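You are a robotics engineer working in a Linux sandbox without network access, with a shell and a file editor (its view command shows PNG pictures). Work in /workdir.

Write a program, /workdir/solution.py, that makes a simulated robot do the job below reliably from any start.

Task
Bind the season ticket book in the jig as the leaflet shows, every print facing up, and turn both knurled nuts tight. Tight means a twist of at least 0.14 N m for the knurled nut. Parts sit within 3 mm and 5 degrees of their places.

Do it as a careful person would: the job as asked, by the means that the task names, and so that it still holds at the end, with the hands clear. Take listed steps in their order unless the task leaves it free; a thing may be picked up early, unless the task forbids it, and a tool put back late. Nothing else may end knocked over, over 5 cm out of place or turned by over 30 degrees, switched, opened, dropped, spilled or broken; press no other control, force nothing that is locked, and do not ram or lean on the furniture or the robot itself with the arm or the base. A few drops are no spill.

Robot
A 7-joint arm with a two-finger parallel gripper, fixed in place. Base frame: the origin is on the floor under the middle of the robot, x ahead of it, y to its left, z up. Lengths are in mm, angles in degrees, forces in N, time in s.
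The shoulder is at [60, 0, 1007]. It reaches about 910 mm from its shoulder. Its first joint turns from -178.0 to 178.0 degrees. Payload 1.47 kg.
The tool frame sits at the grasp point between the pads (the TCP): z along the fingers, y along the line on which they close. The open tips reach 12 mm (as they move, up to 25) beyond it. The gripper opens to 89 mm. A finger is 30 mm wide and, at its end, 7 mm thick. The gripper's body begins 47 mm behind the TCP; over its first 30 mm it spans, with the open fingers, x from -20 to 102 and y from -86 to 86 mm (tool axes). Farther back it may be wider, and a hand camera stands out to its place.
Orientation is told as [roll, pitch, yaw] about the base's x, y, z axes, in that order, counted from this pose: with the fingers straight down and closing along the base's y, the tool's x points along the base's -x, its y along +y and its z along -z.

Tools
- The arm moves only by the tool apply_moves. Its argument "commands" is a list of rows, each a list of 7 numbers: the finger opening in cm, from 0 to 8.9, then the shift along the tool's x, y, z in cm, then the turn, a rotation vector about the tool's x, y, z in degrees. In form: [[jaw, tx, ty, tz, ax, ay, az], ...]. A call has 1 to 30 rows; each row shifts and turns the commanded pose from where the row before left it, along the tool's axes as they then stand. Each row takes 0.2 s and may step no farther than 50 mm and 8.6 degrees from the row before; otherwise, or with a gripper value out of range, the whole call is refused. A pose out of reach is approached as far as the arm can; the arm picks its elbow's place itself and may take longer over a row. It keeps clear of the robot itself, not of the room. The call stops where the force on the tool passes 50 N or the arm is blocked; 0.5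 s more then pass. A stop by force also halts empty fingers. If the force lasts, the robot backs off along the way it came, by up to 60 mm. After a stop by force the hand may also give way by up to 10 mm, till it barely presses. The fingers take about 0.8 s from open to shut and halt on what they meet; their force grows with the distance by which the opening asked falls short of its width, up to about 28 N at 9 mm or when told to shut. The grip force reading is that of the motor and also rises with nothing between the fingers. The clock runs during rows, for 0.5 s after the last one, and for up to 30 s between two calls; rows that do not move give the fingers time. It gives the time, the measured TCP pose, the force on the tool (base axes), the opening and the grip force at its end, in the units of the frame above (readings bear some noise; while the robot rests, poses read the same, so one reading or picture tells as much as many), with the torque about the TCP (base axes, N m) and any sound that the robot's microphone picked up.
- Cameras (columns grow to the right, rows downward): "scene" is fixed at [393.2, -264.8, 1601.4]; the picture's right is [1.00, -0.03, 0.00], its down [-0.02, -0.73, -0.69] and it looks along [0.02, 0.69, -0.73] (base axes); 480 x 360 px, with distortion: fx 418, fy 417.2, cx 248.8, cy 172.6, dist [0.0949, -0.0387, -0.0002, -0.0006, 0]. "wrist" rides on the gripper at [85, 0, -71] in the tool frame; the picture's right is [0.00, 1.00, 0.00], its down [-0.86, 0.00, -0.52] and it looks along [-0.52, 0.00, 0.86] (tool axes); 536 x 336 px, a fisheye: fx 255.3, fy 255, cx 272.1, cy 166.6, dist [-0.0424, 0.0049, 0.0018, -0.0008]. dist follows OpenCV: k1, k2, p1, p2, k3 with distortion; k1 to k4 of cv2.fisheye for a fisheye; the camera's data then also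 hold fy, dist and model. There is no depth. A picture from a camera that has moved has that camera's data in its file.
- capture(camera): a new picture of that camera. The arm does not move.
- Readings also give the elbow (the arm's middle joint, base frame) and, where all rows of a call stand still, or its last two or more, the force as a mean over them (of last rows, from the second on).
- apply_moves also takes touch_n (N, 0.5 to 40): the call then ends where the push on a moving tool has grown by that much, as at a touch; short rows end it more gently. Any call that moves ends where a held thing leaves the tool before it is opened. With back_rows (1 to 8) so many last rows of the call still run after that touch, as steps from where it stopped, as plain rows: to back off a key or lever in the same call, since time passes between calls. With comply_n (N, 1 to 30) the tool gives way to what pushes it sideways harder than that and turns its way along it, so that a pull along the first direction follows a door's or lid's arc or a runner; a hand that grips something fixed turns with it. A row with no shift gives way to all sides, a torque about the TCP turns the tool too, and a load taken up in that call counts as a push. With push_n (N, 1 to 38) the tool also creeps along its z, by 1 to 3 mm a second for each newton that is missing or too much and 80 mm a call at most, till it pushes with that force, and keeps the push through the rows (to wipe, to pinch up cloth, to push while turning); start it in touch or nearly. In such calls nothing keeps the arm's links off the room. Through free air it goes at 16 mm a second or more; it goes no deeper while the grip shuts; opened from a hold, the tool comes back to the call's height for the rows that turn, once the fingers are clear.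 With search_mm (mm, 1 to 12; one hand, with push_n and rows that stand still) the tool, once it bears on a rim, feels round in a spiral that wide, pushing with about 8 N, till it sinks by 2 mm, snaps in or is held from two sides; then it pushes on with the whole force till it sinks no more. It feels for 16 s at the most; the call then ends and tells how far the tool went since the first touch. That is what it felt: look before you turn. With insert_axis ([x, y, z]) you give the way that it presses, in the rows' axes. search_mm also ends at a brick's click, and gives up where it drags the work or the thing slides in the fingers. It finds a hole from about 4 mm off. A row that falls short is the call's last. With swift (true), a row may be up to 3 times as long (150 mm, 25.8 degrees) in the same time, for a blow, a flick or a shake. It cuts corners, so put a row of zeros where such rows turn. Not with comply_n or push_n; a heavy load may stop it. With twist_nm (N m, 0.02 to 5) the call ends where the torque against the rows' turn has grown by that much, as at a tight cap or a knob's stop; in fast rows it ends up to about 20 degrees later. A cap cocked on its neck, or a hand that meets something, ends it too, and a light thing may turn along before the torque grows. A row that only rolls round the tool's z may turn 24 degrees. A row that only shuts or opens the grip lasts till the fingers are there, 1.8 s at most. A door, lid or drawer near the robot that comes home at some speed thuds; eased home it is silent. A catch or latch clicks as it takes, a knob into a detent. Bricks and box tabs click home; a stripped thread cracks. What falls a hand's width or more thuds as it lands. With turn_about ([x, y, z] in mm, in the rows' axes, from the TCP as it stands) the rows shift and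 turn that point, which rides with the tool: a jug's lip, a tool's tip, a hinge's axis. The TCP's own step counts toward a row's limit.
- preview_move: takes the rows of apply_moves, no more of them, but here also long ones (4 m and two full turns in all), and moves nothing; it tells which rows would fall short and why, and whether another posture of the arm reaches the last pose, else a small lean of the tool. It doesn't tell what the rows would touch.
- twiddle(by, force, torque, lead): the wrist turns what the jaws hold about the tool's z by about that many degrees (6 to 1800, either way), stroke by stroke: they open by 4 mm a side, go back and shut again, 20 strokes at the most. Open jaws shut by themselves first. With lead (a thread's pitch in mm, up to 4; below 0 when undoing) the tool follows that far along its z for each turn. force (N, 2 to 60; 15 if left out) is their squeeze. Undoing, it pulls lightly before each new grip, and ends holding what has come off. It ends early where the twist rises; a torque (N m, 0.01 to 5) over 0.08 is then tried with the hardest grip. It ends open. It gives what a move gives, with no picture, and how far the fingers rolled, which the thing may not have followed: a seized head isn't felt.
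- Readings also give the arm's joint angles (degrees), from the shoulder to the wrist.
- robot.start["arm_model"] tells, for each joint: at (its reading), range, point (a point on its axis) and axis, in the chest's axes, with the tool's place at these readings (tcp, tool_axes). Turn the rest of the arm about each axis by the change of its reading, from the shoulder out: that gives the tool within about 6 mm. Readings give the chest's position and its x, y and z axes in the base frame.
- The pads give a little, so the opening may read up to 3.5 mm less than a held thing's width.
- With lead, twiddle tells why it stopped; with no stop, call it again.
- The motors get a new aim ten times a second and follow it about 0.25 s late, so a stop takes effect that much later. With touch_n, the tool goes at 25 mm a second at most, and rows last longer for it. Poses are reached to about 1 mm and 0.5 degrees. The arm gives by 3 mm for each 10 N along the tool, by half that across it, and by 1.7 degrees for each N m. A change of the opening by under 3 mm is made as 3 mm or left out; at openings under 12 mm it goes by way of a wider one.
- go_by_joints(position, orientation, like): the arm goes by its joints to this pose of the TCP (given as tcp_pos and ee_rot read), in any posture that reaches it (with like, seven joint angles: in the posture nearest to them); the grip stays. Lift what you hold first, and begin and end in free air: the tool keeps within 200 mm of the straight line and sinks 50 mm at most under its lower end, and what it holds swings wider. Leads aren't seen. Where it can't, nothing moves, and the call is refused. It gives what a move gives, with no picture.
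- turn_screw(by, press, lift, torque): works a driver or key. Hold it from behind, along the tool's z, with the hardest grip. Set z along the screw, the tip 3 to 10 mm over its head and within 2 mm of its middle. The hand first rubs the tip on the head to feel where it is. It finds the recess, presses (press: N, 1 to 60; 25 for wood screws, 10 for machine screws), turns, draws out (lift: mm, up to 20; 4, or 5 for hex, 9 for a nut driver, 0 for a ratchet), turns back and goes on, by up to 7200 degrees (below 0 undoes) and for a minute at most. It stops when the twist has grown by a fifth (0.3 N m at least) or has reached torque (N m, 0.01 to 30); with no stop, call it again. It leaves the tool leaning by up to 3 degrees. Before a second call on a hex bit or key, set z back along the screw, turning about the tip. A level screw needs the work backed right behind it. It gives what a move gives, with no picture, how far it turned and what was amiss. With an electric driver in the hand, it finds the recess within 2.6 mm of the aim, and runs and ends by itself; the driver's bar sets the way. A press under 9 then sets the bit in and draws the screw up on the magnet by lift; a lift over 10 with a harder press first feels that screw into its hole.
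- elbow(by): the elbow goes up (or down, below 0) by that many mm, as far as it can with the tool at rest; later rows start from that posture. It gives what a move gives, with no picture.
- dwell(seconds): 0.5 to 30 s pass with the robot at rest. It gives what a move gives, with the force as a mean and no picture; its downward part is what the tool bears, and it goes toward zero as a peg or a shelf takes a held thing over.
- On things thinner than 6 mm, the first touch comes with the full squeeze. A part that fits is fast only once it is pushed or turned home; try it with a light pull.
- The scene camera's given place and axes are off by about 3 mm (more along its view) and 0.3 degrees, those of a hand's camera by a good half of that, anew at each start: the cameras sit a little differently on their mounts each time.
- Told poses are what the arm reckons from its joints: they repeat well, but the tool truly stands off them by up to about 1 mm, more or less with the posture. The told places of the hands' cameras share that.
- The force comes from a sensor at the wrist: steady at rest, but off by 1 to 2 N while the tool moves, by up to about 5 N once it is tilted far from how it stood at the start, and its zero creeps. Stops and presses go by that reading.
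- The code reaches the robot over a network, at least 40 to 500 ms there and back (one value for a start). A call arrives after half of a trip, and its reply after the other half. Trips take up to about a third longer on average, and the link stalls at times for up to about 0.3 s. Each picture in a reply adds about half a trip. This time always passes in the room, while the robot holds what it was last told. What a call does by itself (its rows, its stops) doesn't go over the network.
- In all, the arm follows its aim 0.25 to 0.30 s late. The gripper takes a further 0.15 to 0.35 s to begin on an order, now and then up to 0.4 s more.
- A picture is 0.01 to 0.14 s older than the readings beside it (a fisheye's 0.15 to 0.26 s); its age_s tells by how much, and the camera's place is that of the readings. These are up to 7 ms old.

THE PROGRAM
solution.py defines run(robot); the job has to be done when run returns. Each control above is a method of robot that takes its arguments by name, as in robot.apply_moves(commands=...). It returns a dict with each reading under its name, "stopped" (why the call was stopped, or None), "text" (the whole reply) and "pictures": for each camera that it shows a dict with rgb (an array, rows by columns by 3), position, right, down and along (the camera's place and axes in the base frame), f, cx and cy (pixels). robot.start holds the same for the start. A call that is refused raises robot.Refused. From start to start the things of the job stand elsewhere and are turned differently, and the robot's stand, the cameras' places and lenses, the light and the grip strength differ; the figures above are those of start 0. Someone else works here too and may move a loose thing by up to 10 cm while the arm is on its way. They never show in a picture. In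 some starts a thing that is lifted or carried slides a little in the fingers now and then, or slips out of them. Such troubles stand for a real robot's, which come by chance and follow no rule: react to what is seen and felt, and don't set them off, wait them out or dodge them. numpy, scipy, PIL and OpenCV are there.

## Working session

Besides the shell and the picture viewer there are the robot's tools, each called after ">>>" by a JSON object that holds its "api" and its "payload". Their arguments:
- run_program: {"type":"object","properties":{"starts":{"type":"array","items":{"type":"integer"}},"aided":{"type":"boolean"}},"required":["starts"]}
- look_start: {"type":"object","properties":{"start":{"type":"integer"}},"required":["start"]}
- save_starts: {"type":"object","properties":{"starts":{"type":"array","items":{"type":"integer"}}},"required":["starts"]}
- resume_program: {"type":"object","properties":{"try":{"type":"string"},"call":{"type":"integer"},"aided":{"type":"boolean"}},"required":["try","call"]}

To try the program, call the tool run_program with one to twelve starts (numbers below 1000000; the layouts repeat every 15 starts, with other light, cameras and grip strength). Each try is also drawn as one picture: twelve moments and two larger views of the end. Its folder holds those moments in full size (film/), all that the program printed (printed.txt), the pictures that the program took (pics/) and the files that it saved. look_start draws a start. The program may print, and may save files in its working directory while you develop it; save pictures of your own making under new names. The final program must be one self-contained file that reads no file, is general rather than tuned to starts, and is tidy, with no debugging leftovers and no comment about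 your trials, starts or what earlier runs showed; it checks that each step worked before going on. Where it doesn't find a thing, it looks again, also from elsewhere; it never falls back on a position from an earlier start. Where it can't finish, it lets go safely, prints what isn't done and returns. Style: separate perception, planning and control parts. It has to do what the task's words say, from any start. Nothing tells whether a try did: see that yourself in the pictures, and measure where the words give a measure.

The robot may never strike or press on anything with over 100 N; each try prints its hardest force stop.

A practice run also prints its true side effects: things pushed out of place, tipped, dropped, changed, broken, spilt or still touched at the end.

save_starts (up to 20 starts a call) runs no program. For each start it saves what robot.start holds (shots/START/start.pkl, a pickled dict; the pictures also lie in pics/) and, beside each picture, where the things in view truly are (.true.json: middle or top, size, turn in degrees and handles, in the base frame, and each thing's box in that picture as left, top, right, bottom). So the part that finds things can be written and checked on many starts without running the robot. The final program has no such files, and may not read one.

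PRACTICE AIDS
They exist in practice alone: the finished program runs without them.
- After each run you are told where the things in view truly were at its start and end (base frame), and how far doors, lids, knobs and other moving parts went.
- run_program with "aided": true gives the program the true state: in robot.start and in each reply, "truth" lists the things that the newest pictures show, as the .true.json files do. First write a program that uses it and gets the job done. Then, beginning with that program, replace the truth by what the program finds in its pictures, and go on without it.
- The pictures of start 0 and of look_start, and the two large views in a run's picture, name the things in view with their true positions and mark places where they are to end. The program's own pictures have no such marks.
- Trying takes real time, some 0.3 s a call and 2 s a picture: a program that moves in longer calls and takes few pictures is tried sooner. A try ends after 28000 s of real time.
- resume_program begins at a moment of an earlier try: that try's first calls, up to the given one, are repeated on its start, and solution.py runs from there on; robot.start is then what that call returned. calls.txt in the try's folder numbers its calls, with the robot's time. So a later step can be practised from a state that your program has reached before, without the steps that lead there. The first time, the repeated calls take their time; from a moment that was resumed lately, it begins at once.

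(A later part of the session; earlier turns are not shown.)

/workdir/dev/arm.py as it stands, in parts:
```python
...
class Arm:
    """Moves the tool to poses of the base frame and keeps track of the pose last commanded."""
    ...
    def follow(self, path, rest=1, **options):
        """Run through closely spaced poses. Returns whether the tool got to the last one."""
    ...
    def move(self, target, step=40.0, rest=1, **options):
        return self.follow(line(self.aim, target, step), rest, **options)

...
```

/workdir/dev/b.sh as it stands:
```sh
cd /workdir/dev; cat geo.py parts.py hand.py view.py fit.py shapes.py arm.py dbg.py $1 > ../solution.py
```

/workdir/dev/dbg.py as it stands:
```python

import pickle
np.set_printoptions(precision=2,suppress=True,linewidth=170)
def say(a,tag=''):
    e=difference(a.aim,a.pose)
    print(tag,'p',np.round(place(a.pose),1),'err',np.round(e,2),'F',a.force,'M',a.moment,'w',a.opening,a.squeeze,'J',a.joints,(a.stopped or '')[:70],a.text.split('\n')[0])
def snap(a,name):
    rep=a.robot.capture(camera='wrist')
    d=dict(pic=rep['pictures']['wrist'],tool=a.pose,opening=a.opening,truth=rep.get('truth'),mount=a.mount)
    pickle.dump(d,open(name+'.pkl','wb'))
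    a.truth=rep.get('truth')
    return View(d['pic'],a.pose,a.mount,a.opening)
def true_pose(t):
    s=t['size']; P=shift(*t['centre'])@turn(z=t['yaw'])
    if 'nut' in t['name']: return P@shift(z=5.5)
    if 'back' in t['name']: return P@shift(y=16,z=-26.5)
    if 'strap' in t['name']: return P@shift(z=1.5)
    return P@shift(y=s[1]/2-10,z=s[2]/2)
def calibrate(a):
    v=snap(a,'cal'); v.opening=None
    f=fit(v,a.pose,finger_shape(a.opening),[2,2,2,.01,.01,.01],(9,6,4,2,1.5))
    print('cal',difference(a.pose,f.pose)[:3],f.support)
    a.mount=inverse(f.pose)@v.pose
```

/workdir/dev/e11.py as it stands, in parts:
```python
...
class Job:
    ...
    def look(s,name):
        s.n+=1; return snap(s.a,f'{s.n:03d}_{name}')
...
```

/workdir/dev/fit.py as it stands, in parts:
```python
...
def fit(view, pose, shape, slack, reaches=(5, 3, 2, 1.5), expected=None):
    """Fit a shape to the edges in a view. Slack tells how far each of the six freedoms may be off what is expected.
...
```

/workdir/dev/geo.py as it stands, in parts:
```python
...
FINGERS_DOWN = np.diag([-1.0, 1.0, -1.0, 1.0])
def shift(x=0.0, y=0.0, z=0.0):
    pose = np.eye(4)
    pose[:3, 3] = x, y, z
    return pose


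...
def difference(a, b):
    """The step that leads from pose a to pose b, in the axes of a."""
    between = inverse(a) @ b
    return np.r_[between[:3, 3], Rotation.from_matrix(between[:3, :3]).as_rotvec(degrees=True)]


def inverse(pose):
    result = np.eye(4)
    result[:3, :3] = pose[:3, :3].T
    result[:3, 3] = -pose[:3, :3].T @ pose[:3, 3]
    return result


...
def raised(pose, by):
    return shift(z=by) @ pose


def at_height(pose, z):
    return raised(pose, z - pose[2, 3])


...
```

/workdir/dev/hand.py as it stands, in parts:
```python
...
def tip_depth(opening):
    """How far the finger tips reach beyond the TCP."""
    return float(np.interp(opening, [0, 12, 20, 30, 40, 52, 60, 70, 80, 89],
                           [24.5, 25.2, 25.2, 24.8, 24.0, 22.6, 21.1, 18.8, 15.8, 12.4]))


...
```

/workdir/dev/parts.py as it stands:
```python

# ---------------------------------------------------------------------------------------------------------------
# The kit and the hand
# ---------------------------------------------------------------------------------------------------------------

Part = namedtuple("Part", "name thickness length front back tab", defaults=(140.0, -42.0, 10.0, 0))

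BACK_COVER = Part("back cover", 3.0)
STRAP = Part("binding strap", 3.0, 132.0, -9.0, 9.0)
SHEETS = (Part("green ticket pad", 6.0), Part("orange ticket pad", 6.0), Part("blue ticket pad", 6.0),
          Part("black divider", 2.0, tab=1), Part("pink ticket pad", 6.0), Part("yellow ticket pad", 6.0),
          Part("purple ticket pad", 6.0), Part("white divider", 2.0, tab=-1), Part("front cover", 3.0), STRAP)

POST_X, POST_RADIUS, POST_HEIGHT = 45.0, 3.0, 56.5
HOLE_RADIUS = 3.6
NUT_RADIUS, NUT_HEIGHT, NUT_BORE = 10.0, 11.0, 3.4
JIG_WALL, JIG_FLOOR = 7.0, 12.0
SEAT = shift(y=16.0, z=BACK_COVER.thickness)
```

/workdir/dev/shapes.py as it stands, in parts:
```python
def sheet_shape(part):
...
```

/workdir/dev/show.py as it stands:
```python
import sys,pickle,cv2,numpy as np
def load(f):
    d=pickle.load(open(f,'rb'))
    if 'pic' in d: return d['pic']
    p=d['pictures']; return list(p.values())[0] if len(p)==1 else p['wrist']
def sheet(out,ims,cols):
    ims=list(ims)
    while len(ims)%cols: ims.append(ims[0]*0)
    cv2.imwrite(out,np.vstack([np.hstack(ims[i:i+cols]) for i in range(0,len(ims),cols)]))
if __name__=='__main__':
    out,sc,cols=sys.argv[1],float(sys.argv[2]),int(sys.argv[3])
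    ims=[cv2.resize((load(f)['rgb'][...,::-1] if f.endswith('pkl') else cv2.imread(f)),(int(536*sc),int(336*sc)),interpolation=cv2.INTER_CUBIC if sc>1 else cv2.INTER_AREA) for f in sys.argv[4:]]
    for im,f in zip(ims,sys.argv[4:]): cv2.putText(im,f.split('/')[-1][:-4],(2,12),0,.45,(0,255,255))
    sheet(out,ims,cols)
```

```bash
cd /workdir; cut -c1-230 runs/017_start0/printed.txt | head -150; ls runs/017_start0 | head -100 | tr '\n' ' '
```

```text
cal [-0.55 -1.38 -0.32] 1.0
jig [-0.39  0.09  1.03 -0.    0.   -0.18]
cover 0.7045454545454546 2.1813620807943797
at post p [322.1 525.5 802.1] err [-0.39  0.07 -0.41  0.13  0.27 -0.15] F [-0.2  0.2 -0.1] M [-0.03 -0.02  0.  ] w 40.0 0.0 J [  61.3   33.     3.1   99.9   -4.7   46.2 -125.5]  time_s: 11.0
grip p [322.  525.6 802.2] err [-0.32  0.19 -0.52  0.13  0.17 -0.15] F [-0.5  0.4  0.2] M [ 0.01 -0.07  0.01] w 6.0 26.9 J [  61.4   33.     3.   100.    -4.7   46.1 -125.5]  time_s: 12.7
held [-0.25 -0.59 -1.43 -0.38 -3.25  0.72] 0.76
held [ 0.2  -0.09 -0.3  -0.3   0.12  0.  ] 0.68
   settle 0 [ 0.23 -0.01 -0.09 -0.25  0.01  0.12]
down p [440.4 516.8 803.1] err [ 0.48  0.86  0.07  0.35  0.09 -0.12] F [-1.2  1.1  0.7] M [-0.02 -0.03  0.  ] w 6.0 27.2 J [ 57.8  43.4  -6.9  82.2  10.   54.3 -87.8] stopped in row 10: the force on the tool changed by as much as 
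cover is at [-0.56  0.46 -1.03 -0.34  0.09  0.14]
seated [ 2.25  0.37 -2.34 -0.29 -0.95  0.34] 0.7777777777777778
[{'name': 'back cover', 'centre': [397.0, 537.0, 782.0], 'size': [140.0, 52.0, 60.0], 'yaw': -45.0, 'tilt': 0, 'foot_top_z': [752.0, 811.0]}, {'name': 'teal box right back ear', 'centre': [693.0, 780.0, 741.0], 'handles': [[710.0,
green ticket pad 0 0 0
   seen [-1.1   0.55  0.35  0.57 -0.01  0.58] 1.0
   grip 52.0 27.8 [-0.2  0.3 -0.3]
   held [-0.16  1.03  0.06  0.63 -0.03 -0.08] 0.97
   held [ 0.09  0.1  -0.08 -0.43 -0.09 -0.03] 1.0
   posts [-0.04 -0.82 -0.   -0.   -0.   -0.64] 0.67 -0.14
   held [ 0.03  0.   -0.02 -0.1  -0.   -0.01] 1.0
   posts [ 0.51  0.32 -0.07 -0.   -0.    0.26] 0.83 -0.46
   held [-0.03  0.04  0.06 -0.02  0.02  0.03] 1.0
   posts [ 0.22  0.3   0.03 -0.    0.    0.26] 0.67 -0.09
   settle 2 [-0.11 -0.11  0.58  0.39 -0.   -0.19]
   try 0 True [ 0.    0.11 -4.31  0.39  0.1  -0.19] [-0.1  0.1 -0.5] [ 0.   -0.02  0.  ]
   down True [-0.07 -0.1   8.19  0.39  0.1  -0.19] [ 0.   0.  -0.1] 52.0
   placed [-0.18 -0.22  0.58  0.9   0.29 -0.21] 0.96
   posts [ 0.48  0.43 -0.41  0.    0.   -0.12] 0.83 -0.13
orange ticket pad 0 0 0
   seen [-1.06  0.9   0.36  0.77  0.09 -0.23] 1.0
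   grip 52.0 27.7 [-0.3  0.2  0. ]
   held [ 0.03  0.02  0.28  0.74 -0.05 -0.03] 0.95
   held [ 0.   -0.   -0.16 -0.55  0.03 -0.04] 0.97
   posts [ 0.   -0.33 -0.1  -0.   -0.   -1.14] 0.92 -0.5
   held [ 0.12  0.01 -0.08 -0.27 -0.04  0.02] 1.0
   posts [ 0.32 -0.09  0.01 -0.   -0.   -0.8 ] 0.83 -0.28
   held [-0.03  0.02  0.05 -0.07  0.07  0.02] 1.0
   posts [ 0.8   0.51 -0.02 -0.   -0.   -0.  ] 0.75 0.02
   settle 2 [-0.24  0.58 -0.44  0.44  0.1  -0.38]
   try 0 False [-0.05 -0.12 -0.72  0.44 -0.1  -0.38] [-0.4  0.   0.1] [-0.06 -0.05 -0.01]
   settle 2 [ 0.31  0.27  0.25 -0.26  0.09 -0.38]
   try 1 False [ 1.64 -0.4  -0.71 -0.26 -0.09 -0.38] [-0.3  0.1  0.5] [ 0.   -0.07  0.01]
   settle 2 [ 0.6  -0.42  0.06 -0.26  0.09 -0.38]
   try 2 True [-0.35  0.4  -5.34 -0.36 -0.09 -0.38] [-0.1  0.7 -0.4] [-0.09 -0.02  0.01]
   down False [-0.52  1.13 38.39 -0.26 -0.09 -0.28] [-0.6 -0.3  0.6] 52.0
   placed [-2.37  0.21  0.17 10.31 -3.35  1.52] 0.37
   posts [ 0.19 -0.3  -0.25 -0.   -0.    0.21] 0.58 -0.18
blue ticket pad 180 49 8
   seen [ 0.96  0.06 -0.56  0.93 -0.03  0.4 ] 1.0
   grip 52.0 27.8 [ 0.   0.2 -0.6]
   held [ 0.11  1.81 -0.19  0.12 -0.23 -0.13] 1.0
   held [-0.09  0.03 -0.08  0.41  0.04 -0.15] 0.96
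   posts [ 0.75 -0.92 -0.12 -0.   -0.   -0.52] 0.58 0.34
   held [-0.03  0.01  0.08 -0.07 -0.08  0.04] 0.96
   posts [ 1.26 -0.04 -0.59  0.   -0.    0.01] 0.76 -0.52
   held [ 0.1  -0.    0.05 -0.09  0.05  0.03] 1.0
   posts [ 1.78  0.1  -0.08 -0.   -0.    0.42] 0.73 -0.41
   settle 2 [ 0.48 -0.21  0.31 -0.11 -0.34  0.2 ]
   try 0 True [-0.74 -0.46 -4.79  0.18 -0.33  0.23] [0.9 0.4 0. ] [-0.04  0.04 -0.01]
   down False [-0.99 -0.3  31.78  0.08 -0.33  0.12] [ 0.  -0.3  0.9] 52.0
   placed [ 1.65 -2.42  2.35  2.82 -3.34  1.07] 0.57
   posts [ 0.62  0.78  0.4   0.   -0.   -0.41] 0.75 -0.2
black divider 0 0 0
   seen [-1.22  0.83 -0.65  0.16 -0.2   0.66] 0.9387755102040817
   grip 52.0 27.5 [-0.2  0.2 -0.3]
   held [-0.23  1.87  0.34 -0.02 -0.17 -0.19] 0.92
   held [-0.43 -0.48 -1.78 -1.7  -1.8  -0.58] 0.58
   posts [-1.27 -1.41 -0.16  0.   -0.   -1.05] 0.67 -0.54
   held [ 0.27 -0.17  0.36 -1.65 -1.36 -0.46] 0.62
   posts [-0.64 -0.49 -0.09  0.    0.    0.03] 0.83 -0.31
   held [-0.11  0.18 -0.55  0.78  0.93  0.31] 0.55
   posts [-0.54 -0.99 -0.06  0.    0.   -0.3 ] 0.67 -0.19
   settle 2 [ 0.09 -0.62  0.25  0.08 -0.04  0.12]
   try 0 False [-0.04 -0.55 -0.66 -0.11 -0.07  0.02] [-1.3 -0.7 -0.2] [ 0.02 -0.09 -0.04]
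   settle 2 [-0.45 -0.15  0.85  0.09  0.17 -0.08]
   try 1 False [ 1.    0.18 -1.33 -0.01 -0.17 -0.08] [-1.  -0.5  0.5] [-0.07 -0.06 -0.06]
   settle 1 [-0.18 -0.05 -0.03 -0.01  0.18 -0.18]
   try 2 False [-1.35 -0.83 -2.95 -0.11 -0.27 -0.18] [-1.2 -0.5  0.6] [-0.09 -0.07 -0.05]
   settle 2 [-0.26  0.03  0.07 -0.02  0.36  0.13]
   try 3 False [ 0.13  0.51 -2.95 -0.11 -0.47  0.02] [-1.2 -0.7  0.4] [-0.05 -0.07 -0.05]
   settle 2 [ 0.    0.88 -0.19  0.19  0.17 -0.08]
   try 4 True [ 0.2  -2.17 -4.37  0.19 -0.27 -0.19] [-1.4 -0.7  1.3] [-0.06 -0.18 -0.05]
   down False [ 0.19 -1.63 33.19  0.39 -0.36 -0.3 ] [-1.5 -0.5  0.4] 52.0
   placed [-0.72 -3.   -6.5  -2.75 -8.92 -1.98] 0.31
   posts [-0.49  2.22  0.43 -0.   -0.   -1.36] 0.71 0.07
pink ticket pad 0 49 30
   seen [ 0.52  0.71  0.69  0.95  0.33 -0.27] 1.0
   grip 52.4 27.6 [-1.8 -0.1  1.1]
   held [ 0.19  0.87 -4.13 -0.37 -1.55  0.49] 0.21
LOST
yellow ticket pad 0 0 0
   seen [-1.45  1.09  0.56  0.56 -0.02  0.64] 1.0
   grip 52.0 27.6 [-0.5  0.1  0.4]
   held [-0.05 -0.21 -0.05  0.92 -0.08 -0.12] 0.95
   held [ 0.08  0.09 -0.06 -0.56 -0.08 -0.04] 0.89
   posts [-1.05 -0.38 -0.1  -0.   -0.   -1.09] 0.75 -0.42
   held [-0.   -0.    0.07 -0.02  0.02  0.01] 0.95
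   posts [-1.11  0.97 -0.09  0.    0.    0.55] 0.67 -0.26
   held [ 0.03 -0.   -0.08 -0.03 -0.02  0.01] 1.0
   posts [-0.96 -0.54 -0.04 -0.   -0.   -0.96] 0.92 -0.17
   settle 0 [ 0.05  0.08  0.13  0.21  0.17 -0.07]
   try 0 True [ 0.03  0.01 -4.64  0.11 -0.17 -0.07] [-0.6  0.  -0.1] [ 0.01 -0.09  0.  ]
   down False [-0.34  0.24 24.89  0.21 -0.07 -0.07] [-0.4 -0.1  0.7] 52.0
   placed [ 1.36 -3.76  1.67  5.73  0.9  -0.83] 0.46
   posts [-0.75  0.55 -0.02 -0.   -0.    0.13] 0.54 -0.04
purple ticket pad 0 0 0
   seen [-1.87 -0.7   0.66  0.73  0.25 -0.11] 1.0
   grip 52.0 27.5 [-0.7  0.4  0.2]
   held [ 0.67  0.82  0.43  0.6   0.09 -0.43] 1.0
LOST
white divider 0 49 8
   seen [-1.39  0.09  0.99  0.16  0.37 -0.2 ] 0.975609756097561
   grip 52.0 27.3 [-0.9  0.2  0.6]
   held [-0.01 -0.04  0.24 -0.27  0.22  0.02] 0.97
   held [-0.04 -0.04 -0.18  0.23 -0.3  -0.07] 0.97
   posts [-0.62  1.12 -0.56 -0.    0.    0.32] 0.62 0.09
   held [ 0.03  0.02  0.04 -0.03  0.01  0.03] 0.97
   posts [-0.43  0.62 -0.64 -0.    0.    0.08] 0.63 0.08
   held [ 0.02 -0.01  0.15  0.19  0.15  0.03] 0.97
   posts [-0.37  0.92  0.   -0.    0.    0.61] 0.5 0.04
   settle 2 [ 0.55 -1.54  1.54 -0.09  0.03  0.12]
   try 0 False [ 0.73  1.91  4.25  0.13 -0.03  0.11] [-0.9 -0.2  0.8] [-0.04 -0.09  0.  ]
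   settle 2 [-0.99 -0.14 -0.91  0.11  0.03  0.12]
   try 1 True [ 0.93 -0.15 -5.25  0.13 -0.03  0.11] [-0.6  0.2  0.3] [-0.04 -0.09 -0.01]
   down False [ 0.86  0.03 19.53  0.03 -0.03  0.12] [-1.  -0.1  0.9] 52.0
   placed [ 1.   -0.51 15.82  7.85 -0.77 -0.02] 0.8
   posts [-0.2  -0.25 -0.85  0.    0.    0.22] 0.67 0.0
front cover 0 0 0
   seen [-0.53  1.02  0.33  0.56 -0.31  0.54] 0.9347826086956522
   grip 52.0 28.1 [-0.6  0.3  0. ]
   held [ 0.2   1.41  0.75 -0.13  0.11 -1.34] 0.29
   held [-0.23 -1.34  0.44 -2.6   0.36 -2.32] 0.36
   posts [-0.94 -0.49 -0.05  0.   -0.   -0.03] 0.75 -0.03
   held [-0.89 -0.81  0.64  0.54  0.34 -0.54] 0.46
   posts [-0.97 -0.21 -0.06 -0.   -0.   -0.86] 0.67 0.06
   held [-0.12 -0.27  0.71  1.85  0.26  0.2 ] 0.36
   posts [-0.65  0.61 -0.35 -0.    0.    1.16] 0.39 -0.13
   settle 2 [-0.93 -0.28  0.56 -0.17 -0.02  0.08]
   try 0 False [-0.4  -0.25  2.62 -0.18  0.    0.07] [-0.2 -0.1  0.4] [-0.02  0.    0.02]
   settle 2 [-0.68 -0.11 -0.34  0.12 -0.01 -0.22]
   try 1 False [ 0.5   0.29  2.5   0.22  0.13 -0.32] [-0.1  0.3  0. ] [ 0.01 -0.02  0.  ]
   settle 2 [-0.1   0.08 -0.35 -0.18 -0.11 -0.03]
   try 2 False [-1.11  0.17  2.42 -0.18  0.1  -0.03] [-0.2 -0.1  0.4] [ 0.   -0.02  0.01]
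   settle 2 [ 0.1   0.14  0.55 -0.17 -0.12  0.07]
   try 3 False [ 0.04  1.09  2.33 -0.19  0.2   0.07] [-0.3 -0.3  0.5] [ 0.02 -0.04  0.01]
   settle 2 [-0.8   0.01  0.16 -0.17 -0.22  0.07]
   try 4 False [-0.85 -1.11  1.73 -0.19  0.2   0.07] [-0.2 -0.2  0.3] [-0.09  0.01  0.03]
Traceback (most recent call last):
001_jig.pkl 002_cover.pkl 003_cover_held.pkl 004_cover_over.pkl 005_cover_in.pkl 006_green.pkl 007_held.pkl 008_beside-50.pkl 009_beside-35.pkl 010_beside-22.pkl 011_over.pkl 012_placed.pkl 013_orange.pkl 014_held.pkl 015_beside-50.pkl 016_beside-35.pkl 017_beside-22.pkl 018_over.pkl 019_over.pkl 020_over.pkl 021_placed.pkl 022_blue.pkl 023_held.pkl 024_beside-50.pkl 025_beside-35.pkl 026_beside-22.pkl 027_over.pkl 028_placed.pkl 029_black.pkl 030_held.pkl 031_beside-50.pkl 032_beside-35.pkl 033_beside-22.pkl 034_over.pkl 035_over.pkl 036_over.pkl 037_over.pkl 038_over.pkl 039_placed.pkl 040_pink.pkl 041_held.pkl 042_beside-50.pkl 043_yellow.pkl 044_held.pkl 045_beside-50.pkl 046_beside-35.pkl 047_beside-22.pkl 048_over.pkl 049_placed.pkl 050_purple.pkl 051_held.pkl 052_beside-50.pkl 053_white.pkl 054_held.pkl 055_beside-50.pkl 056_beside-35.pkl 057_beside-22.pkl 058_over.pkl 059_over.pkl 060_placed.pkl 061_front.pkl 062_held.pkl 063_beside-50.pkl 064_beside-35.pkl 065_beside-22.pkl 066_over.pkl 067_over.pkl 068_over.pkl 069_over.pkl 070_over.pkl cal.pkl calls.txt film film.png pics printed.txt solution.py 
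```

```bash
cd /workdir; R=runs/017_start0; python3 dev/show.py v/a.png 1.2 3 $R/005*.pkl $R/008*.pkl $R/009*.pkl $R/010*.pkl $R/011*.pkl $R/012*.pkl $R/018*.pkl $R/021*.pkl $R/027*.pkl $R/028*.pkl $R/032*.pkl $R/039*.pkl; sed -n 1,75p $R/calls.txt | cut -c1-260 | tail -32
```

```text
44 56.5 s apply_moves
45 58.4 s apply_moves
46 60.3 s apply_moves
47 61.7 s apply_moves
48 61.7 s capture
49 65.2 s apply_moves
50 66.4 s apply_moves
51 66.4 s capture
52 67.6 s apply_moves
53 67.7 s capture
54 68.9 s apply_moves
55 69.0 s capture
56 70.2 s apply_moves
57 71.2 s apply_moves
58 72.2 s apply_moves
59 73.2 s apply_moves
60 73.2 s capture
61 75.1 s apply_moves
62 76.1 s apply_moves
63 77.1 s apply_moves
64 78.1 s apply_moves
65 79.0 s apply_moves
66 79.1 s capture
67 80.9 s apply_moves
68 81.9 s apply_moves
69 82.9 s apply_moves
70 83.8 s apply_moves
71 84.8 s apply_moves
72 84.9 s capture
73 87.1 s apply_moves
74 88.5 s apply_moves
75 90.1 s apply_moves
```

View /workdir/v/a.png

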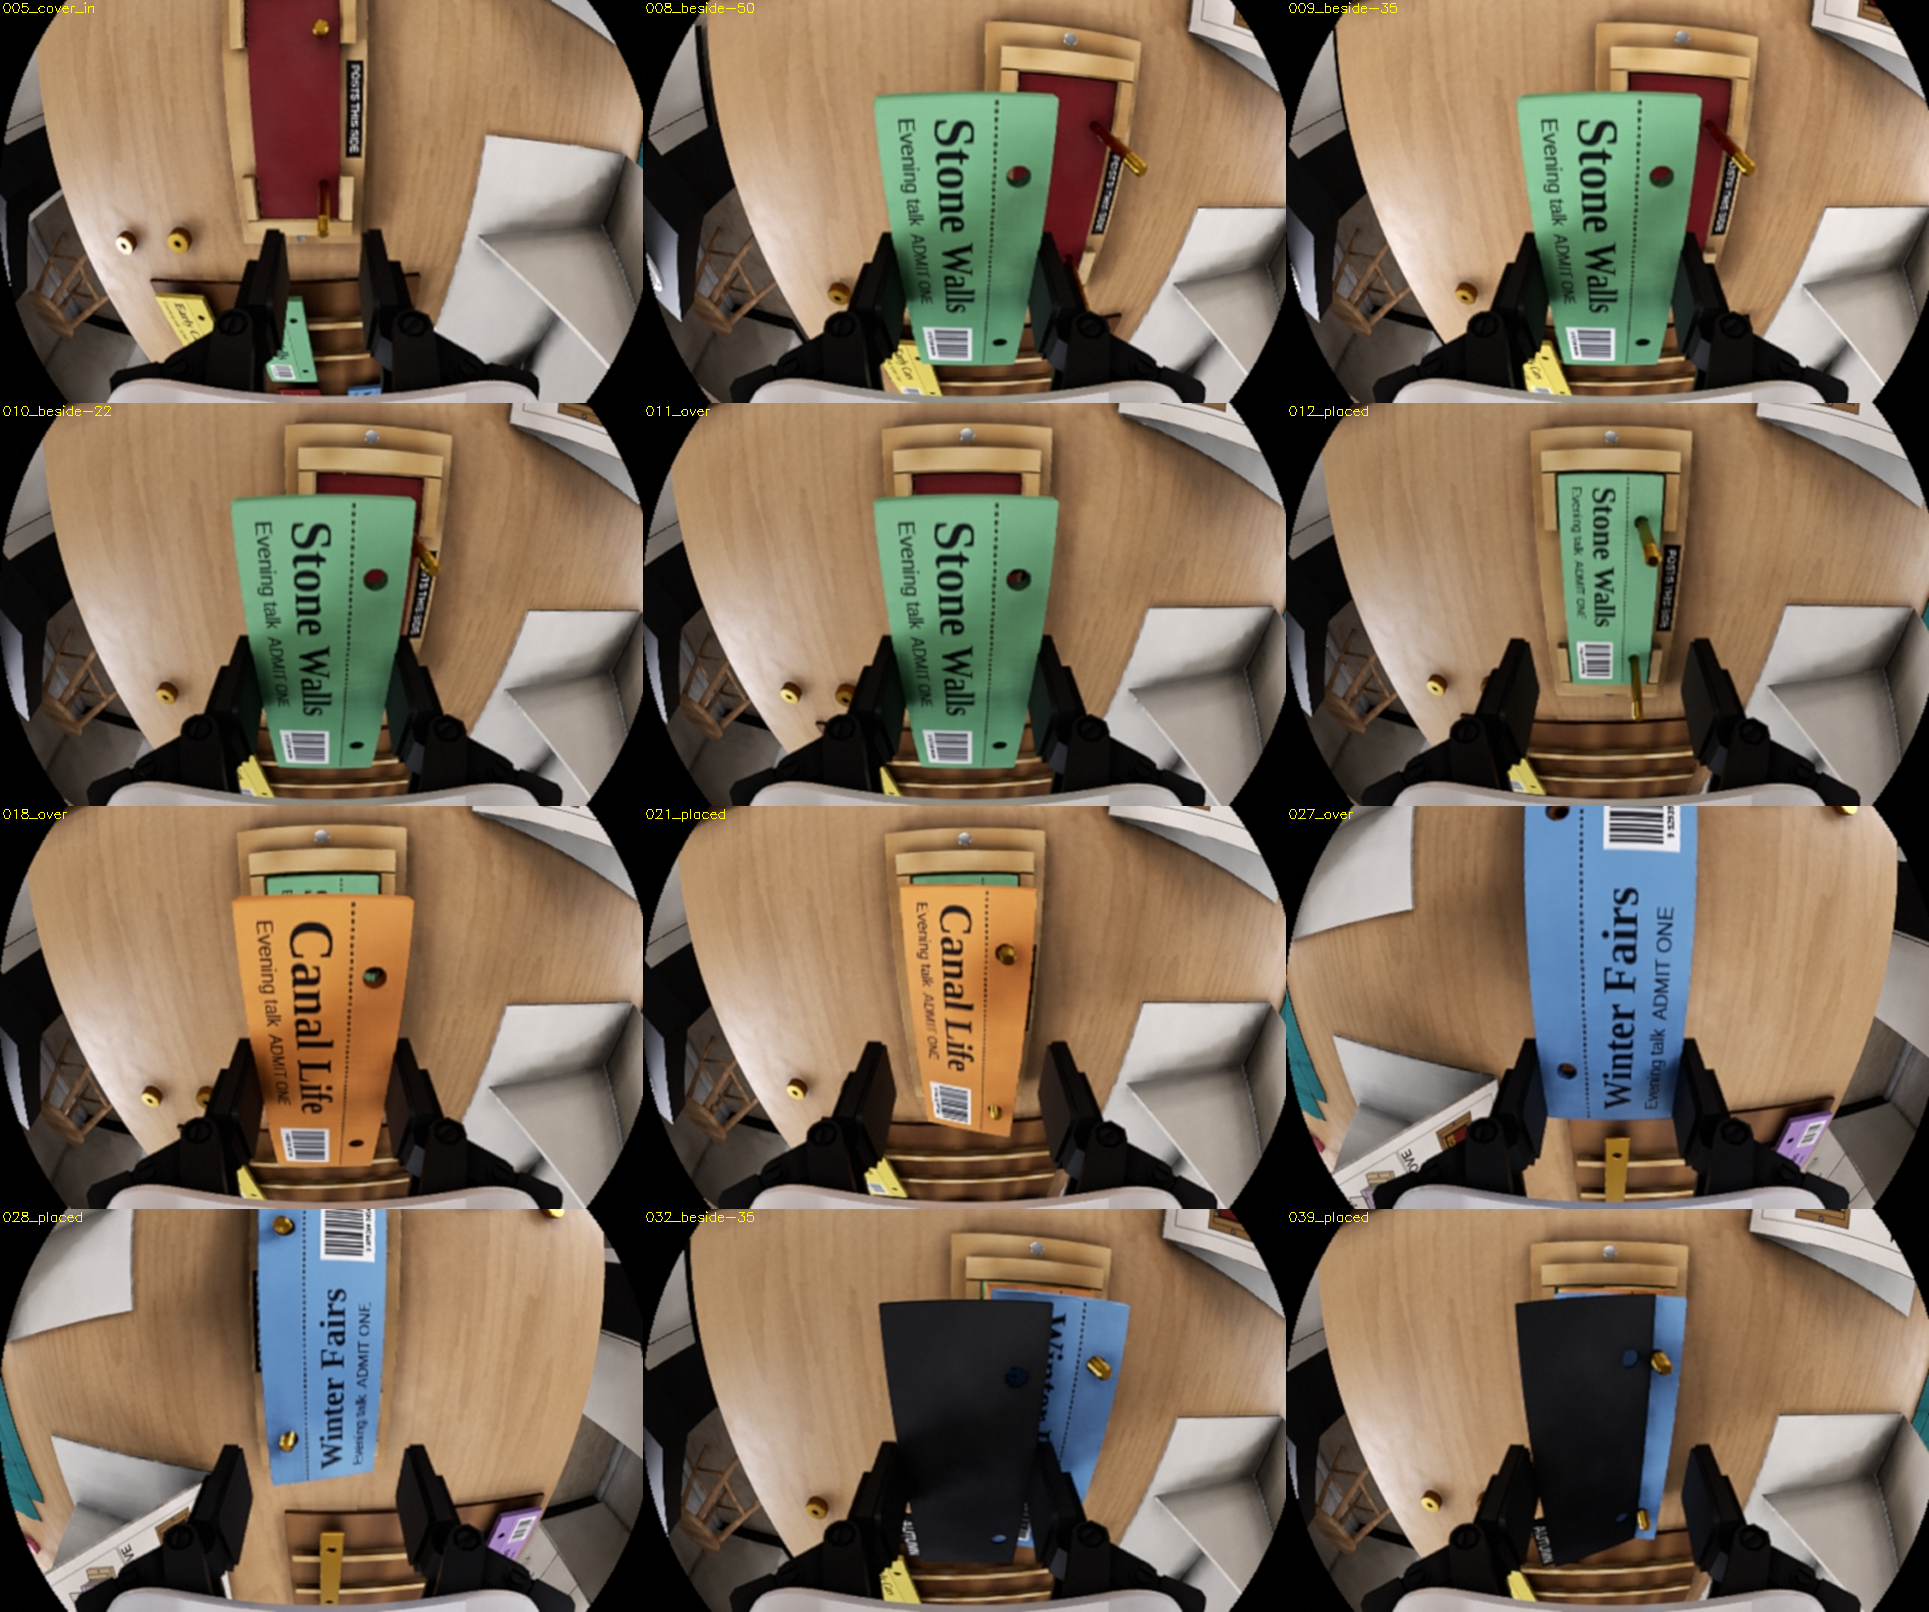

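```bash
cd /workdir; cat > dev/e12.py <<'E'
def run(robot):
    robot.start['pictures']=robot.capture(camera='wrist')['pictures']
    a=Arm(robot); a.jaw=0
    say(a,'start'); p0=a.pose
    snap(a,'s0')
    for i in range(14):
        a.move(raised(a.aim,-2.5),rest=2)
        print(i,difference(p0,a.pose),a.force,a.moment,a.opening,a.stopped)
    snap(a,'s1')
    for k in range(3):
        a.move(raised(a.aim,35),step=4); print('up',difference(p0,a.pose),a.force)
        t=a.aim
        a.move(raised(a.aim,-35),step=4,touch_n=(4,6,8)[k]); print('dn',difference(p0,a.pose),a.force,a.text)
        a.move(raised(t,-35),step=3)
E
sh dev/b.sh e12.py
```

```text
(no output)
```

>>> {"api": "resume_program", "payload": {"try": "017_start0", "call": 73, "aided": true}}

```text
start 0: the program ran to its end; ended at 123 s after 26 calls; force stops 0; side effects: book pad orange is still touched; picture: runs/018_start0/film.png
truly, at the start (base frame, mm): back cover middle [284.0, 500.0, 776.0], turned 13.0 degrees; green ticket pad middle [532.0, 367.0, 758.0], turned -42.0 degrees; orange ticket pad middle [-9.0, 687.0, 758.0], turned -45.0 degrees; blue ticket pad middle [717.0, 319.0, 758.0], turned -42.0 degrees; black divider middle [599.0, 186.0, 756.0], turned -42.0 degrees; pink ticket pad middle [115.0, 810.0, 758.0], turned -45.0 degrees; yellow ticket pad middle [474.0, 302.0, 758.0], turned -42.0 degrees; purple ticket pad middle [111.0, 567.0, 758.0], turned -45.0 degrees; white divider middle [51.0, 746.0, 756.0], turned -45.0 degrees; front cover middle [659.0, 254.0, 756.0], turned -42.0 degrees; binding strap middle [235.0, 689.0, 756.0], turned -45.0 degrees; knurled nut middle [355.0, 349.0, 745.0], turned 116.0 degrees; knurled nut middle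 [394.0, 397.0, 745.0], turned -77.0 degrees; ribbed board middle [113.0, 688.0, 747.0], turned -45.0 degrees
truly, at the end (base frame, mm): back cover middle [396.0, 538.0, 785.0], turned -45.0 degrees; green ticket pad middle [395.0, 539.0, 762.0], turned -45.0 degrees; orange ticket pad middle [395.0, 538.0, 777.0], turned -46.0 degrees; blue ticket pad middle [717.0, 319.0, 758.0], turned -42.0 degrees; black divider middle [599.0, 186.0, 756.0], turned -42.0 degrees; yellow ticket pad middle [474.0, 302.0, 758.0], turned -42.0 degrees; purple ticket pad middle [111.0, 567.0, 758.0], turned -45.0 degrees; white divider middle [51.0, 746.0, 756.0], turned -45.0 degrees; front cover middle [659.0, 254.0, 756.0], turned -42.0 degrees; binding strap middle [235.0, 689.0, 756.0], turned -45.0 degrees; knurled nut middle [355.0, 349.0, 745.0], turned 116.0 degrees; knurled nut middle [394.0, 397.0, 745.0], turned -77.0 degrees; ribbed board middle [596.0, 310.0, 747.0], turned -42.0 degrees; ribbed board middle [113.0, 688.0, 747.0], turned -45.0 degrees; box leaflet middle [715.0, 538.0, 873.0], turned 135.0 degrees; ticket book leaflet middle [322.0, 898.0, 873.0], turned -52.0 degrees
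5 -0.3  2.8] [-0.03 -0.02  0.01] 52.0 None
4 [ 0.51  0.83  7.19 -0.4  -0.   -0.1 ] [-1.4 -2.   7. ] [ 0.02 -0.11  0.04] 52.0 None
5 [ 0.38  1.82  7.08 -0.6  -0.   -0.2 ] [-1.7 -2.6  9.4] [ 0.05 -0.15  0.09] 52.0 None
6 [ 0.6   2.32  7.18 -1.1   0.1  -0.3 ] [-1.4 -3.  12.6] [-0.01 -0.17  0.06] 52.0 None
7 [ 0.62  3.3   6.97 -1.3   0.1  -0.3 ] [-1.6 -3.5 15.1] [ 0.01 -0.22  0.07] 52.0 None
8 [ 0.03  1.82 14.18 -0.9   0.5  -0.4 ] [-0.7 -3.3  9.5] [0.18 0.08 0.1 ] 52.0 None
9 [ 0.34 -0.57 24.51 -0.2  -0.   -0.3 ] [-0.4  0.2 -1. ] [-0.07 -0.06  0.  ] 52.0 None
10 [ 0.28  0.08 25.4  -0.3  -0.   -0.2 ] [-0.9 -0.5  2.7] [-0.07 -0.11  0.  ] 52.0 None
11 [ 0.43  0.66 28.   -0.4  -0.   -0.3 ] [-1.1 -0.4  2.9] [-0.07 -0.16  0.04] 52.0 None
12 [ 0.36  0.61 29.9  -0.4  -0.   -0.2 ] [ 0.1 -0.8  2.9] [-0.03 -0.09  0.04] 52.0 None
13 [ 0.29  0.84 32.39 -0.4  -0.   -0.3 ] [-1.4 -1.4  3.3] [-0.02 -0.14  0.08] 52.0 None
up [ 0.42 -0.16 -0.8  -0.2   0.1  -0.2 ] [-0.5  0.4 -0.6]
dn [ 0.71  0.43 34.   -0.2   0.1  -0.2 ] [-0.5  0.2  0.1] time_s: 109.2
tcp_pos: [394.5, 539.9, 792.6]
ee_rot: [-0.3, 0.1, -45.7]
wrist_force: [-0.5, 0.2, 0.1]
moment: [0.0, -0.06, 0.0]
grip_width: 52.0
gripper_force: 27.7
joint angles: [61.6, 43.6, -4.5, 83.4, 4.1, 53.4, -78.5]
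elbow: [178.1, 209.0, 1183.0]
joints allow a turn about the tool's z of: [280.0, -120.0]
chest position: [-0.0, 0.0, 1006.9]
chest axes: [[1.0, 0.0, 0.0], [0.0, 1.0, 0.0], [0.0, 0.0, 1.0]]
up [ 0.57 -0.02 -1.   -0.2   0.1  -0.2 ] [-0.3  0.3  0. ]
dn [ 0.86  0.71 34.5  -0.2   0.1  -0.2 ] [-0.2  0.  -0.1] time_s: 115.4
tcp_pos: [394.6, 540.2, 792.1]
ee_rot: [-0.3, 0.1, -45.7]
wrist_force: [-0.2, 0.0, -0.1]
moment: [0.02, -0.01, 0.0]
grip_width: 52.0
gripper_force: 27.7
joint angles: [62.4, 43.7, -5.7, 83.3, 5.1, 53.4, -79.0]
elbow: [176.0, 211.1, 1183.0]
joints allow a turn about the tool's z of: [280.0, -120.0]
chest position: [-0.0, 0.0, 1006.9]
chest axes: [[1.0, 0.0, 0.0], [0.0, 1.0, 0.0], [0.0, 0.0, 1.0]]
up [ 0.28 -0.29 -0.8  -0.2   0.1  -0.2 ] [-0.5  0.  -0.3]
dn [ 0.64  0.22 34.4  -0.2   0.1  -0.2 ] [-0.3  0.2 -0.3] time_s: 121.5
tcp_pos: [394.4, 539.7, 792.2]
ee_rot: [-0.3, 0.1, -45.7]
wrist_force: [-0.3, 0.2, -0.3]
moment: [-0.02, -0.03, 0.0]
grip_width: 52.0
gripper_force: 27.8
joint angles: [61.8, 43.6, -4.9, 83.5, 4.4, 53.3, -78.7]
elbow: [176.9, 208.9, 1183.1]
joints allow a turn about the tool's z of: [280.0, -120.0]
chest position: [-0.0, 0.0, 1006.9]
chest axes: [[1.0, 0.0, 0.0], [0.0, 1.0, 0.0], [0.0, 0.0, 1.0]]
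```

```bash
cd /workdir; head -8 runs/018_start0/printed.txt | cut -c1-200;  R=runs/018_start0; python3 dev/show.py v/a.png 1.8 2 $R/s0.pkl $R/s1.pkl
```

```text
start p [394.9 539.3 826.6] err [0. 0. 0. 0. 0. 0.] F [-0.1  0.7 -0.4] M [-0.09 -0.02  0.01] w 52.0 27.7 J [ 62.6  40.9  -6.1  82.1   4.8  57.7 -78.7]  time_s: 87.1
0 [ 0.21  0.09  2.2  -0.1  -0.   -0.  ] [-0.2  0.4 -0.2] [-0.05 -0.02  0.  ] 52.0 None
1 [ 0.21  0.1   4.   -0.1  -0.   -0.  ] [-0.5  0.7 -0.6] [-0.1  -0.07  0.  ] 52.0 None
2 [-0.07 -0.01  6.6   0.    0.    0.  ] [-0.4  0.5 -0.6] [-0.07 -0.06  0.  ] 52.0 None
3 [ 0.43  0.62  7.09 -0.2  -0.    0.  ] [ 0.5 -0.3  2.8] [-0.03 -0.02  0.01] 52.0 None
4 [ 0.51  0.83  7.19 -0.4  -0.   -0.1 ] [-1.4 -2.   7. ] [ 0.02 -0.11  0.04] 52.0 None
5 [ 0.38  1.82  7.08 -0.6  -0.   -0.2 ] [-1.7 -2.6  9.4] [ 0.05 -0.15  0.09] 52.0 None
6 [ 0.6   2.32  7.18 -1.1   0.1  -0.3 ] [-1.4 -3.  12.6] [-0.01 -0.17  0.06] 52.0 None
```

View /workdir/v/a.png

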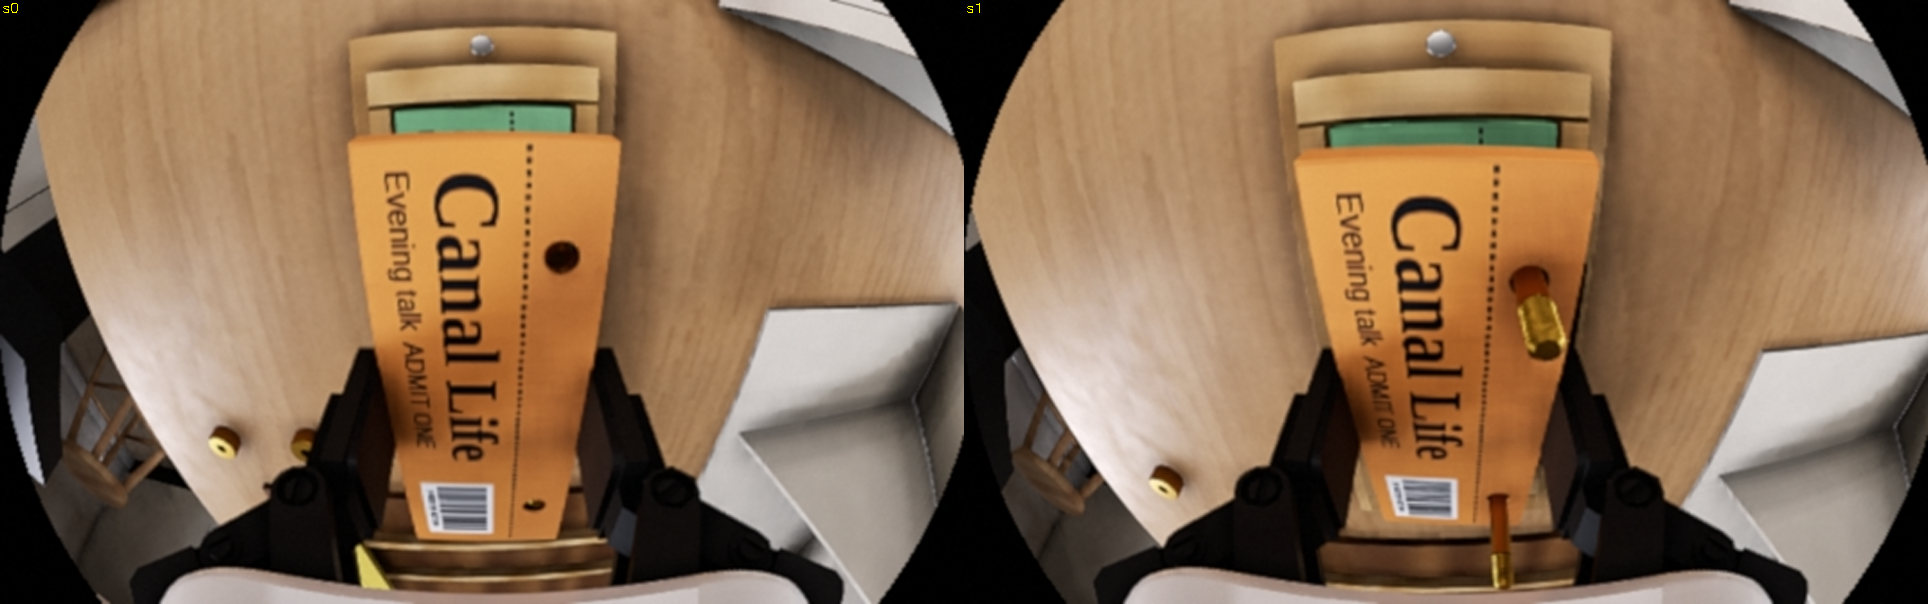

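```bash
cd /workdir; cat > dev/e12.py <<'E'
def spiral(c,r0,turns=4,n=6):
    N=turns*n
    return [c@shift(r0*(1-i/N)*np.cos(i*2*np.pi/n),r0*(1-i/N)*np.sin(i*2*np.pi/n)) for i in range(N+1)]
def run(robot):
    robot.start['pictures']=robot.capture(camera='wrist')['pictures']
    a=Arm(robot); a.jaw=0
    p0=a.pose; c=raised(p0,-2.5)
    a.move(c)
    for d in ((1,0),(-1,0),(0,1),(0,-1)):
        out=[]
        for r in (1,2,3,4):
            a.move(c@shift(d[0]*r,d[1]*r),rest=2); f=a.pose[:3,:3].T@a.force
            out.append(f'{difference(c,a.pose)[:2]} {f[:2].round(1)}')
        print(d,*out); a.move(c)
    rng=np.random.default_rng(0)
    for mode in ('none',2.0,3.0):
      res=[]
      for k in range(8):
        t=k*np.pi/4
        a.move(c@shift(2.5*np.cos(t),2.5*np.sin(t)),rest=2)
        if mode=='none': a.move(c,rest=2)
        else: a.follow(spiral(c,mode))
        e=difference(c,a.pose)[:2]
        ok=a.move(raised(c,-10),step=1.5,touch_n=2.5)
        res.append((ok,e.round(1).tolist(),round(p0[2,3]-a.pose[2,3],1)))
        a.move(c,step=3)
      print(mode,res)
    snap(a,'s1')
E
sh dev/b.sh e12.py
```

```text
(no output)
```

>>> {"api": "resume_program", "payload": {"try": "017_start0", "call": 73}}

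```text
start 0: the program ran to its end; ended at 314 s after 119 calls; force stops 0; side effects: book pad orange is still touched; picture: runs/019_start0/film.png
truly, at the start (base frame, mm): back cover middle [284.0, 500.0, 776.0], turned 13.0 degrees; green ticket pad middle [532.0, 367.0, 758.0], turned -42.0 degrees; orange ticket pad middle [-9.0, 687.0, 758.0], turned -45.0 degrees; blue ticket pad middle [717.0, 319.0, 758.0], turned -42.0 degrees; black divider middle [599.0, 186.0, 756.0], turned -42.0 degrees; pink ticket pad middle [115.0, 810.0, 758.0], turned -45.0 degrees; yellow ticket pad middle [474.0, 302.0, 758.0], turned -42.0 degrees; purple ticket pad middle [111.0, 567.0, 758.0], turned -45.0 degrees; white divider middle [51.0, 746.0, 756.0], turned -45.0 degrees; front cover middle [659.0, 254.0, 756.0], turned -42.0 degrees; binding strap middle [235.0, 689.0, 756.0], turned -45.0 degrees; knurled nut middle [355.0, 349.0, 745.0], turned 116.0 degrees; knurled nut middle [394.0, 397.0, 745.0], turned -77.0 degrees; ribbed board middle [113.0, 688.0, 747.0], turned -45.0 degrees
truly, at the end (base frame, mm): back cover middle [396.0, 538.0, 782.0], turned -45.0 degrees; green ticket pad middle [396.0, 538.0, 759.0], turned -45.0 degrees; orange ticket pad middle [396.0, 539.0, 807.0], turned -46.0 degrees; blue ticket pad middle [717.0, 319.0, 758.0], turned -42.0 degrees; black divider middle [599.0, 186.0, 756.0], turned -42.0 degrees; yellow ticket pad middle [474.0, 302.0, 758.0], turned -42.0 degrees; purple ticket pad middle [111.0, 567.0, 758.0], turned -45.0 degrees; white divider middle [51.0, 746.0, 756.0], turned -45.0 degrees; front cover middle [659.0, 254.0, 756.0], turned -42.0 degrees; binding strap middle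 [235.0, 689.0, 756.0], turned -45.0 degrees; knurled nut middle [355.0, 349.0, 745.0], turned 116.0 degrees; knurled nut middle [394.0, 397.0, 745.0], turned -77.0 degrees; ribbed board middle [596.0, 310.0, 747.0], turned -42.0 degrees; box leaflet middle [715.0, 538.0, 873.0], turned 135.0 degrees; ribbed board middle [113.0, 688.0, 747.0], turned -45.0 degrees; ticket book leaflet middle [322.0, 898.0, 873.0], turned -52.0 degrees
(1, 0) [1.21 0.19] [-0.4  0. ] [1.49 0.33] [-2.4 -0.1] [1.7  0.39] [-2.8 -0.2] [2.2  0.31] [-3.2  0.4]
(-1, 0) [-0.49  0.07] [ 0.6 -0. ] [-1.7   0.02] [1.  0.3] [-1.7   0.02] [ 1.3 -0.1] [-2.26 -0.11] [ 2.8 -0. ]
(0, 1) [0.65 0.62] [-0.4 -0.6] [0.81 2.03] [ 0.2 -0.4] [0.83 3.16] [ 0.1 -0.5] [0.56 4.16] [ 0.3 -1. ]
(0, -1) [-0.08 -0.64] [0.5 0.3] [ 0.32 -1.92] [0.4 0.3] [ 0.81 -2.71] [-0.1  0.6] [ 0.93 -3.84] [0.1 0.6]
none [(False, [0.6, -0.0], np.float64(7.3)), (False, [0.6, 0.3], np.float64(7.0)), (True, [0.3, -0.1], np.float64(12.7)), (True, [0.5, -0.2], np.float64(12.3)), (False, [0.3, -0.0], np.float64(7.2)), (False, [0.8, -0.6], np.float64(7.1)), (True, [0.5, -0.2], np.float64(12.6)), (False, [0.8, -0.5], np.float64(6.9))]
2.0 [(True, [0.7, -0.1], np.float64(12.5)), (False, [0.4, 0.4], np.float64(7.1)), (False, [0.9, 0.1], np.float64(7.0)), (False, [0.8, 0.6], np.float64(7.0)), (False, [0.1, 0.6], np.float64(7.2)), (False, [-0.1, 1.1], np.float64(6.9)), (False, [0.7, 1.1], np.float64(7.0)), (False, [-0.1, 0.6], np.float64(7.0))]
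3.0 [(False, [0.7, 1.2], np.float64(6.8)), (False, [0.1, 0.4], np.float64(7.0)), (False, [0.3, 1.0], np.float64(6.9)), (False, [0.5, 0.9], np.float64(6.9)), (False, [-0.1, 0.5], np.float64(6.9)), (False, [0.2, 1.0], np.float64(6.9)), (False, [0.5, 1.1], np.float64(6.9)), (False, [0.5, 1.2], np.float64(6.6))]
```

```bash
cd /workdir; cat > dev/e12.py <<'E'
def run(robot):
    robot.start['pictures']=robot.capture(camera='wrist')['pictures']
    a=Arm(robot); a.jaw=0; a.mount=np.load('/workdir/v/M0.npy')
    p0=a.pose; c=raised(p0,-4.5)
    a.move(c)
    shape=sheet_shape(SHEETS[1]); H=inverse(shift(y=-16,z=-12)@FINGERS_DOWN@shift(z=-tip_depth(50)))
    def held():
        nonlocal H
        v=a.look(); f=fit(v,a.pose@H,shape,[2,2,2,2,2,2],(4,3,2,1.5)); d=difference(a.pose@H,f.pose); H=inverse(a.pose)@f.pose
        return d.round(1),round(f.support,2)
    print(held())
    offs=[(0,0),(.8,.8),(-.8,.8),(-.8,-.8),(.8,-.8),(0,1.3)]
    def s2(o,amp=1.2,n=5,dz=.2):
        path=[o@shift(amp*.6*np.sin(i*2*np.pi/(n*1.7)),amp*np.sin(i*2*np.pi/n),dz*i) for i in range(1,30)]
        a.follow(path,touch_n=5)
    def s1(o,amp=1.2,n=6):
        path=[o@shift(amp*np.cos(i*2*np.pi/n),amp*np.sin(i*2*np.pi/n)) for i in range(0,12)]
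        a.follow(path,push_n=3)
    def s3(o):
        a.follow([o],push_n=4,search_mm=2); print('   ',a.text[-300:].replace('\n',' | ') if k==1 else '')
    for name,s in (('slow',s2),('push',s1),('search',s3)):
      for k,(x,y) in enumerate(offs):
        o=c@shift(x,y); a.move(o,rest=2)
        s(o)
        z=p0[2,3]-a.pose[2,3]
        print(name,(x,y),'depth',round(z,1),a.force,(a.stopped or '')[:40],held())
        a.aim=at_height(a.aim,a.pose[2,3]) if name!='slow' else a.aim
        a.move(c,step=3); 
        e=c[2,3]-a.pose[2,3]
        if abs(e)>1.2: print('   zerr',e); a.aim=raised(a.aim,-e); a.move(c)
    snap(a,'s1')
E
sh dev/b.sh e12.py
```

```text
(no output)
```

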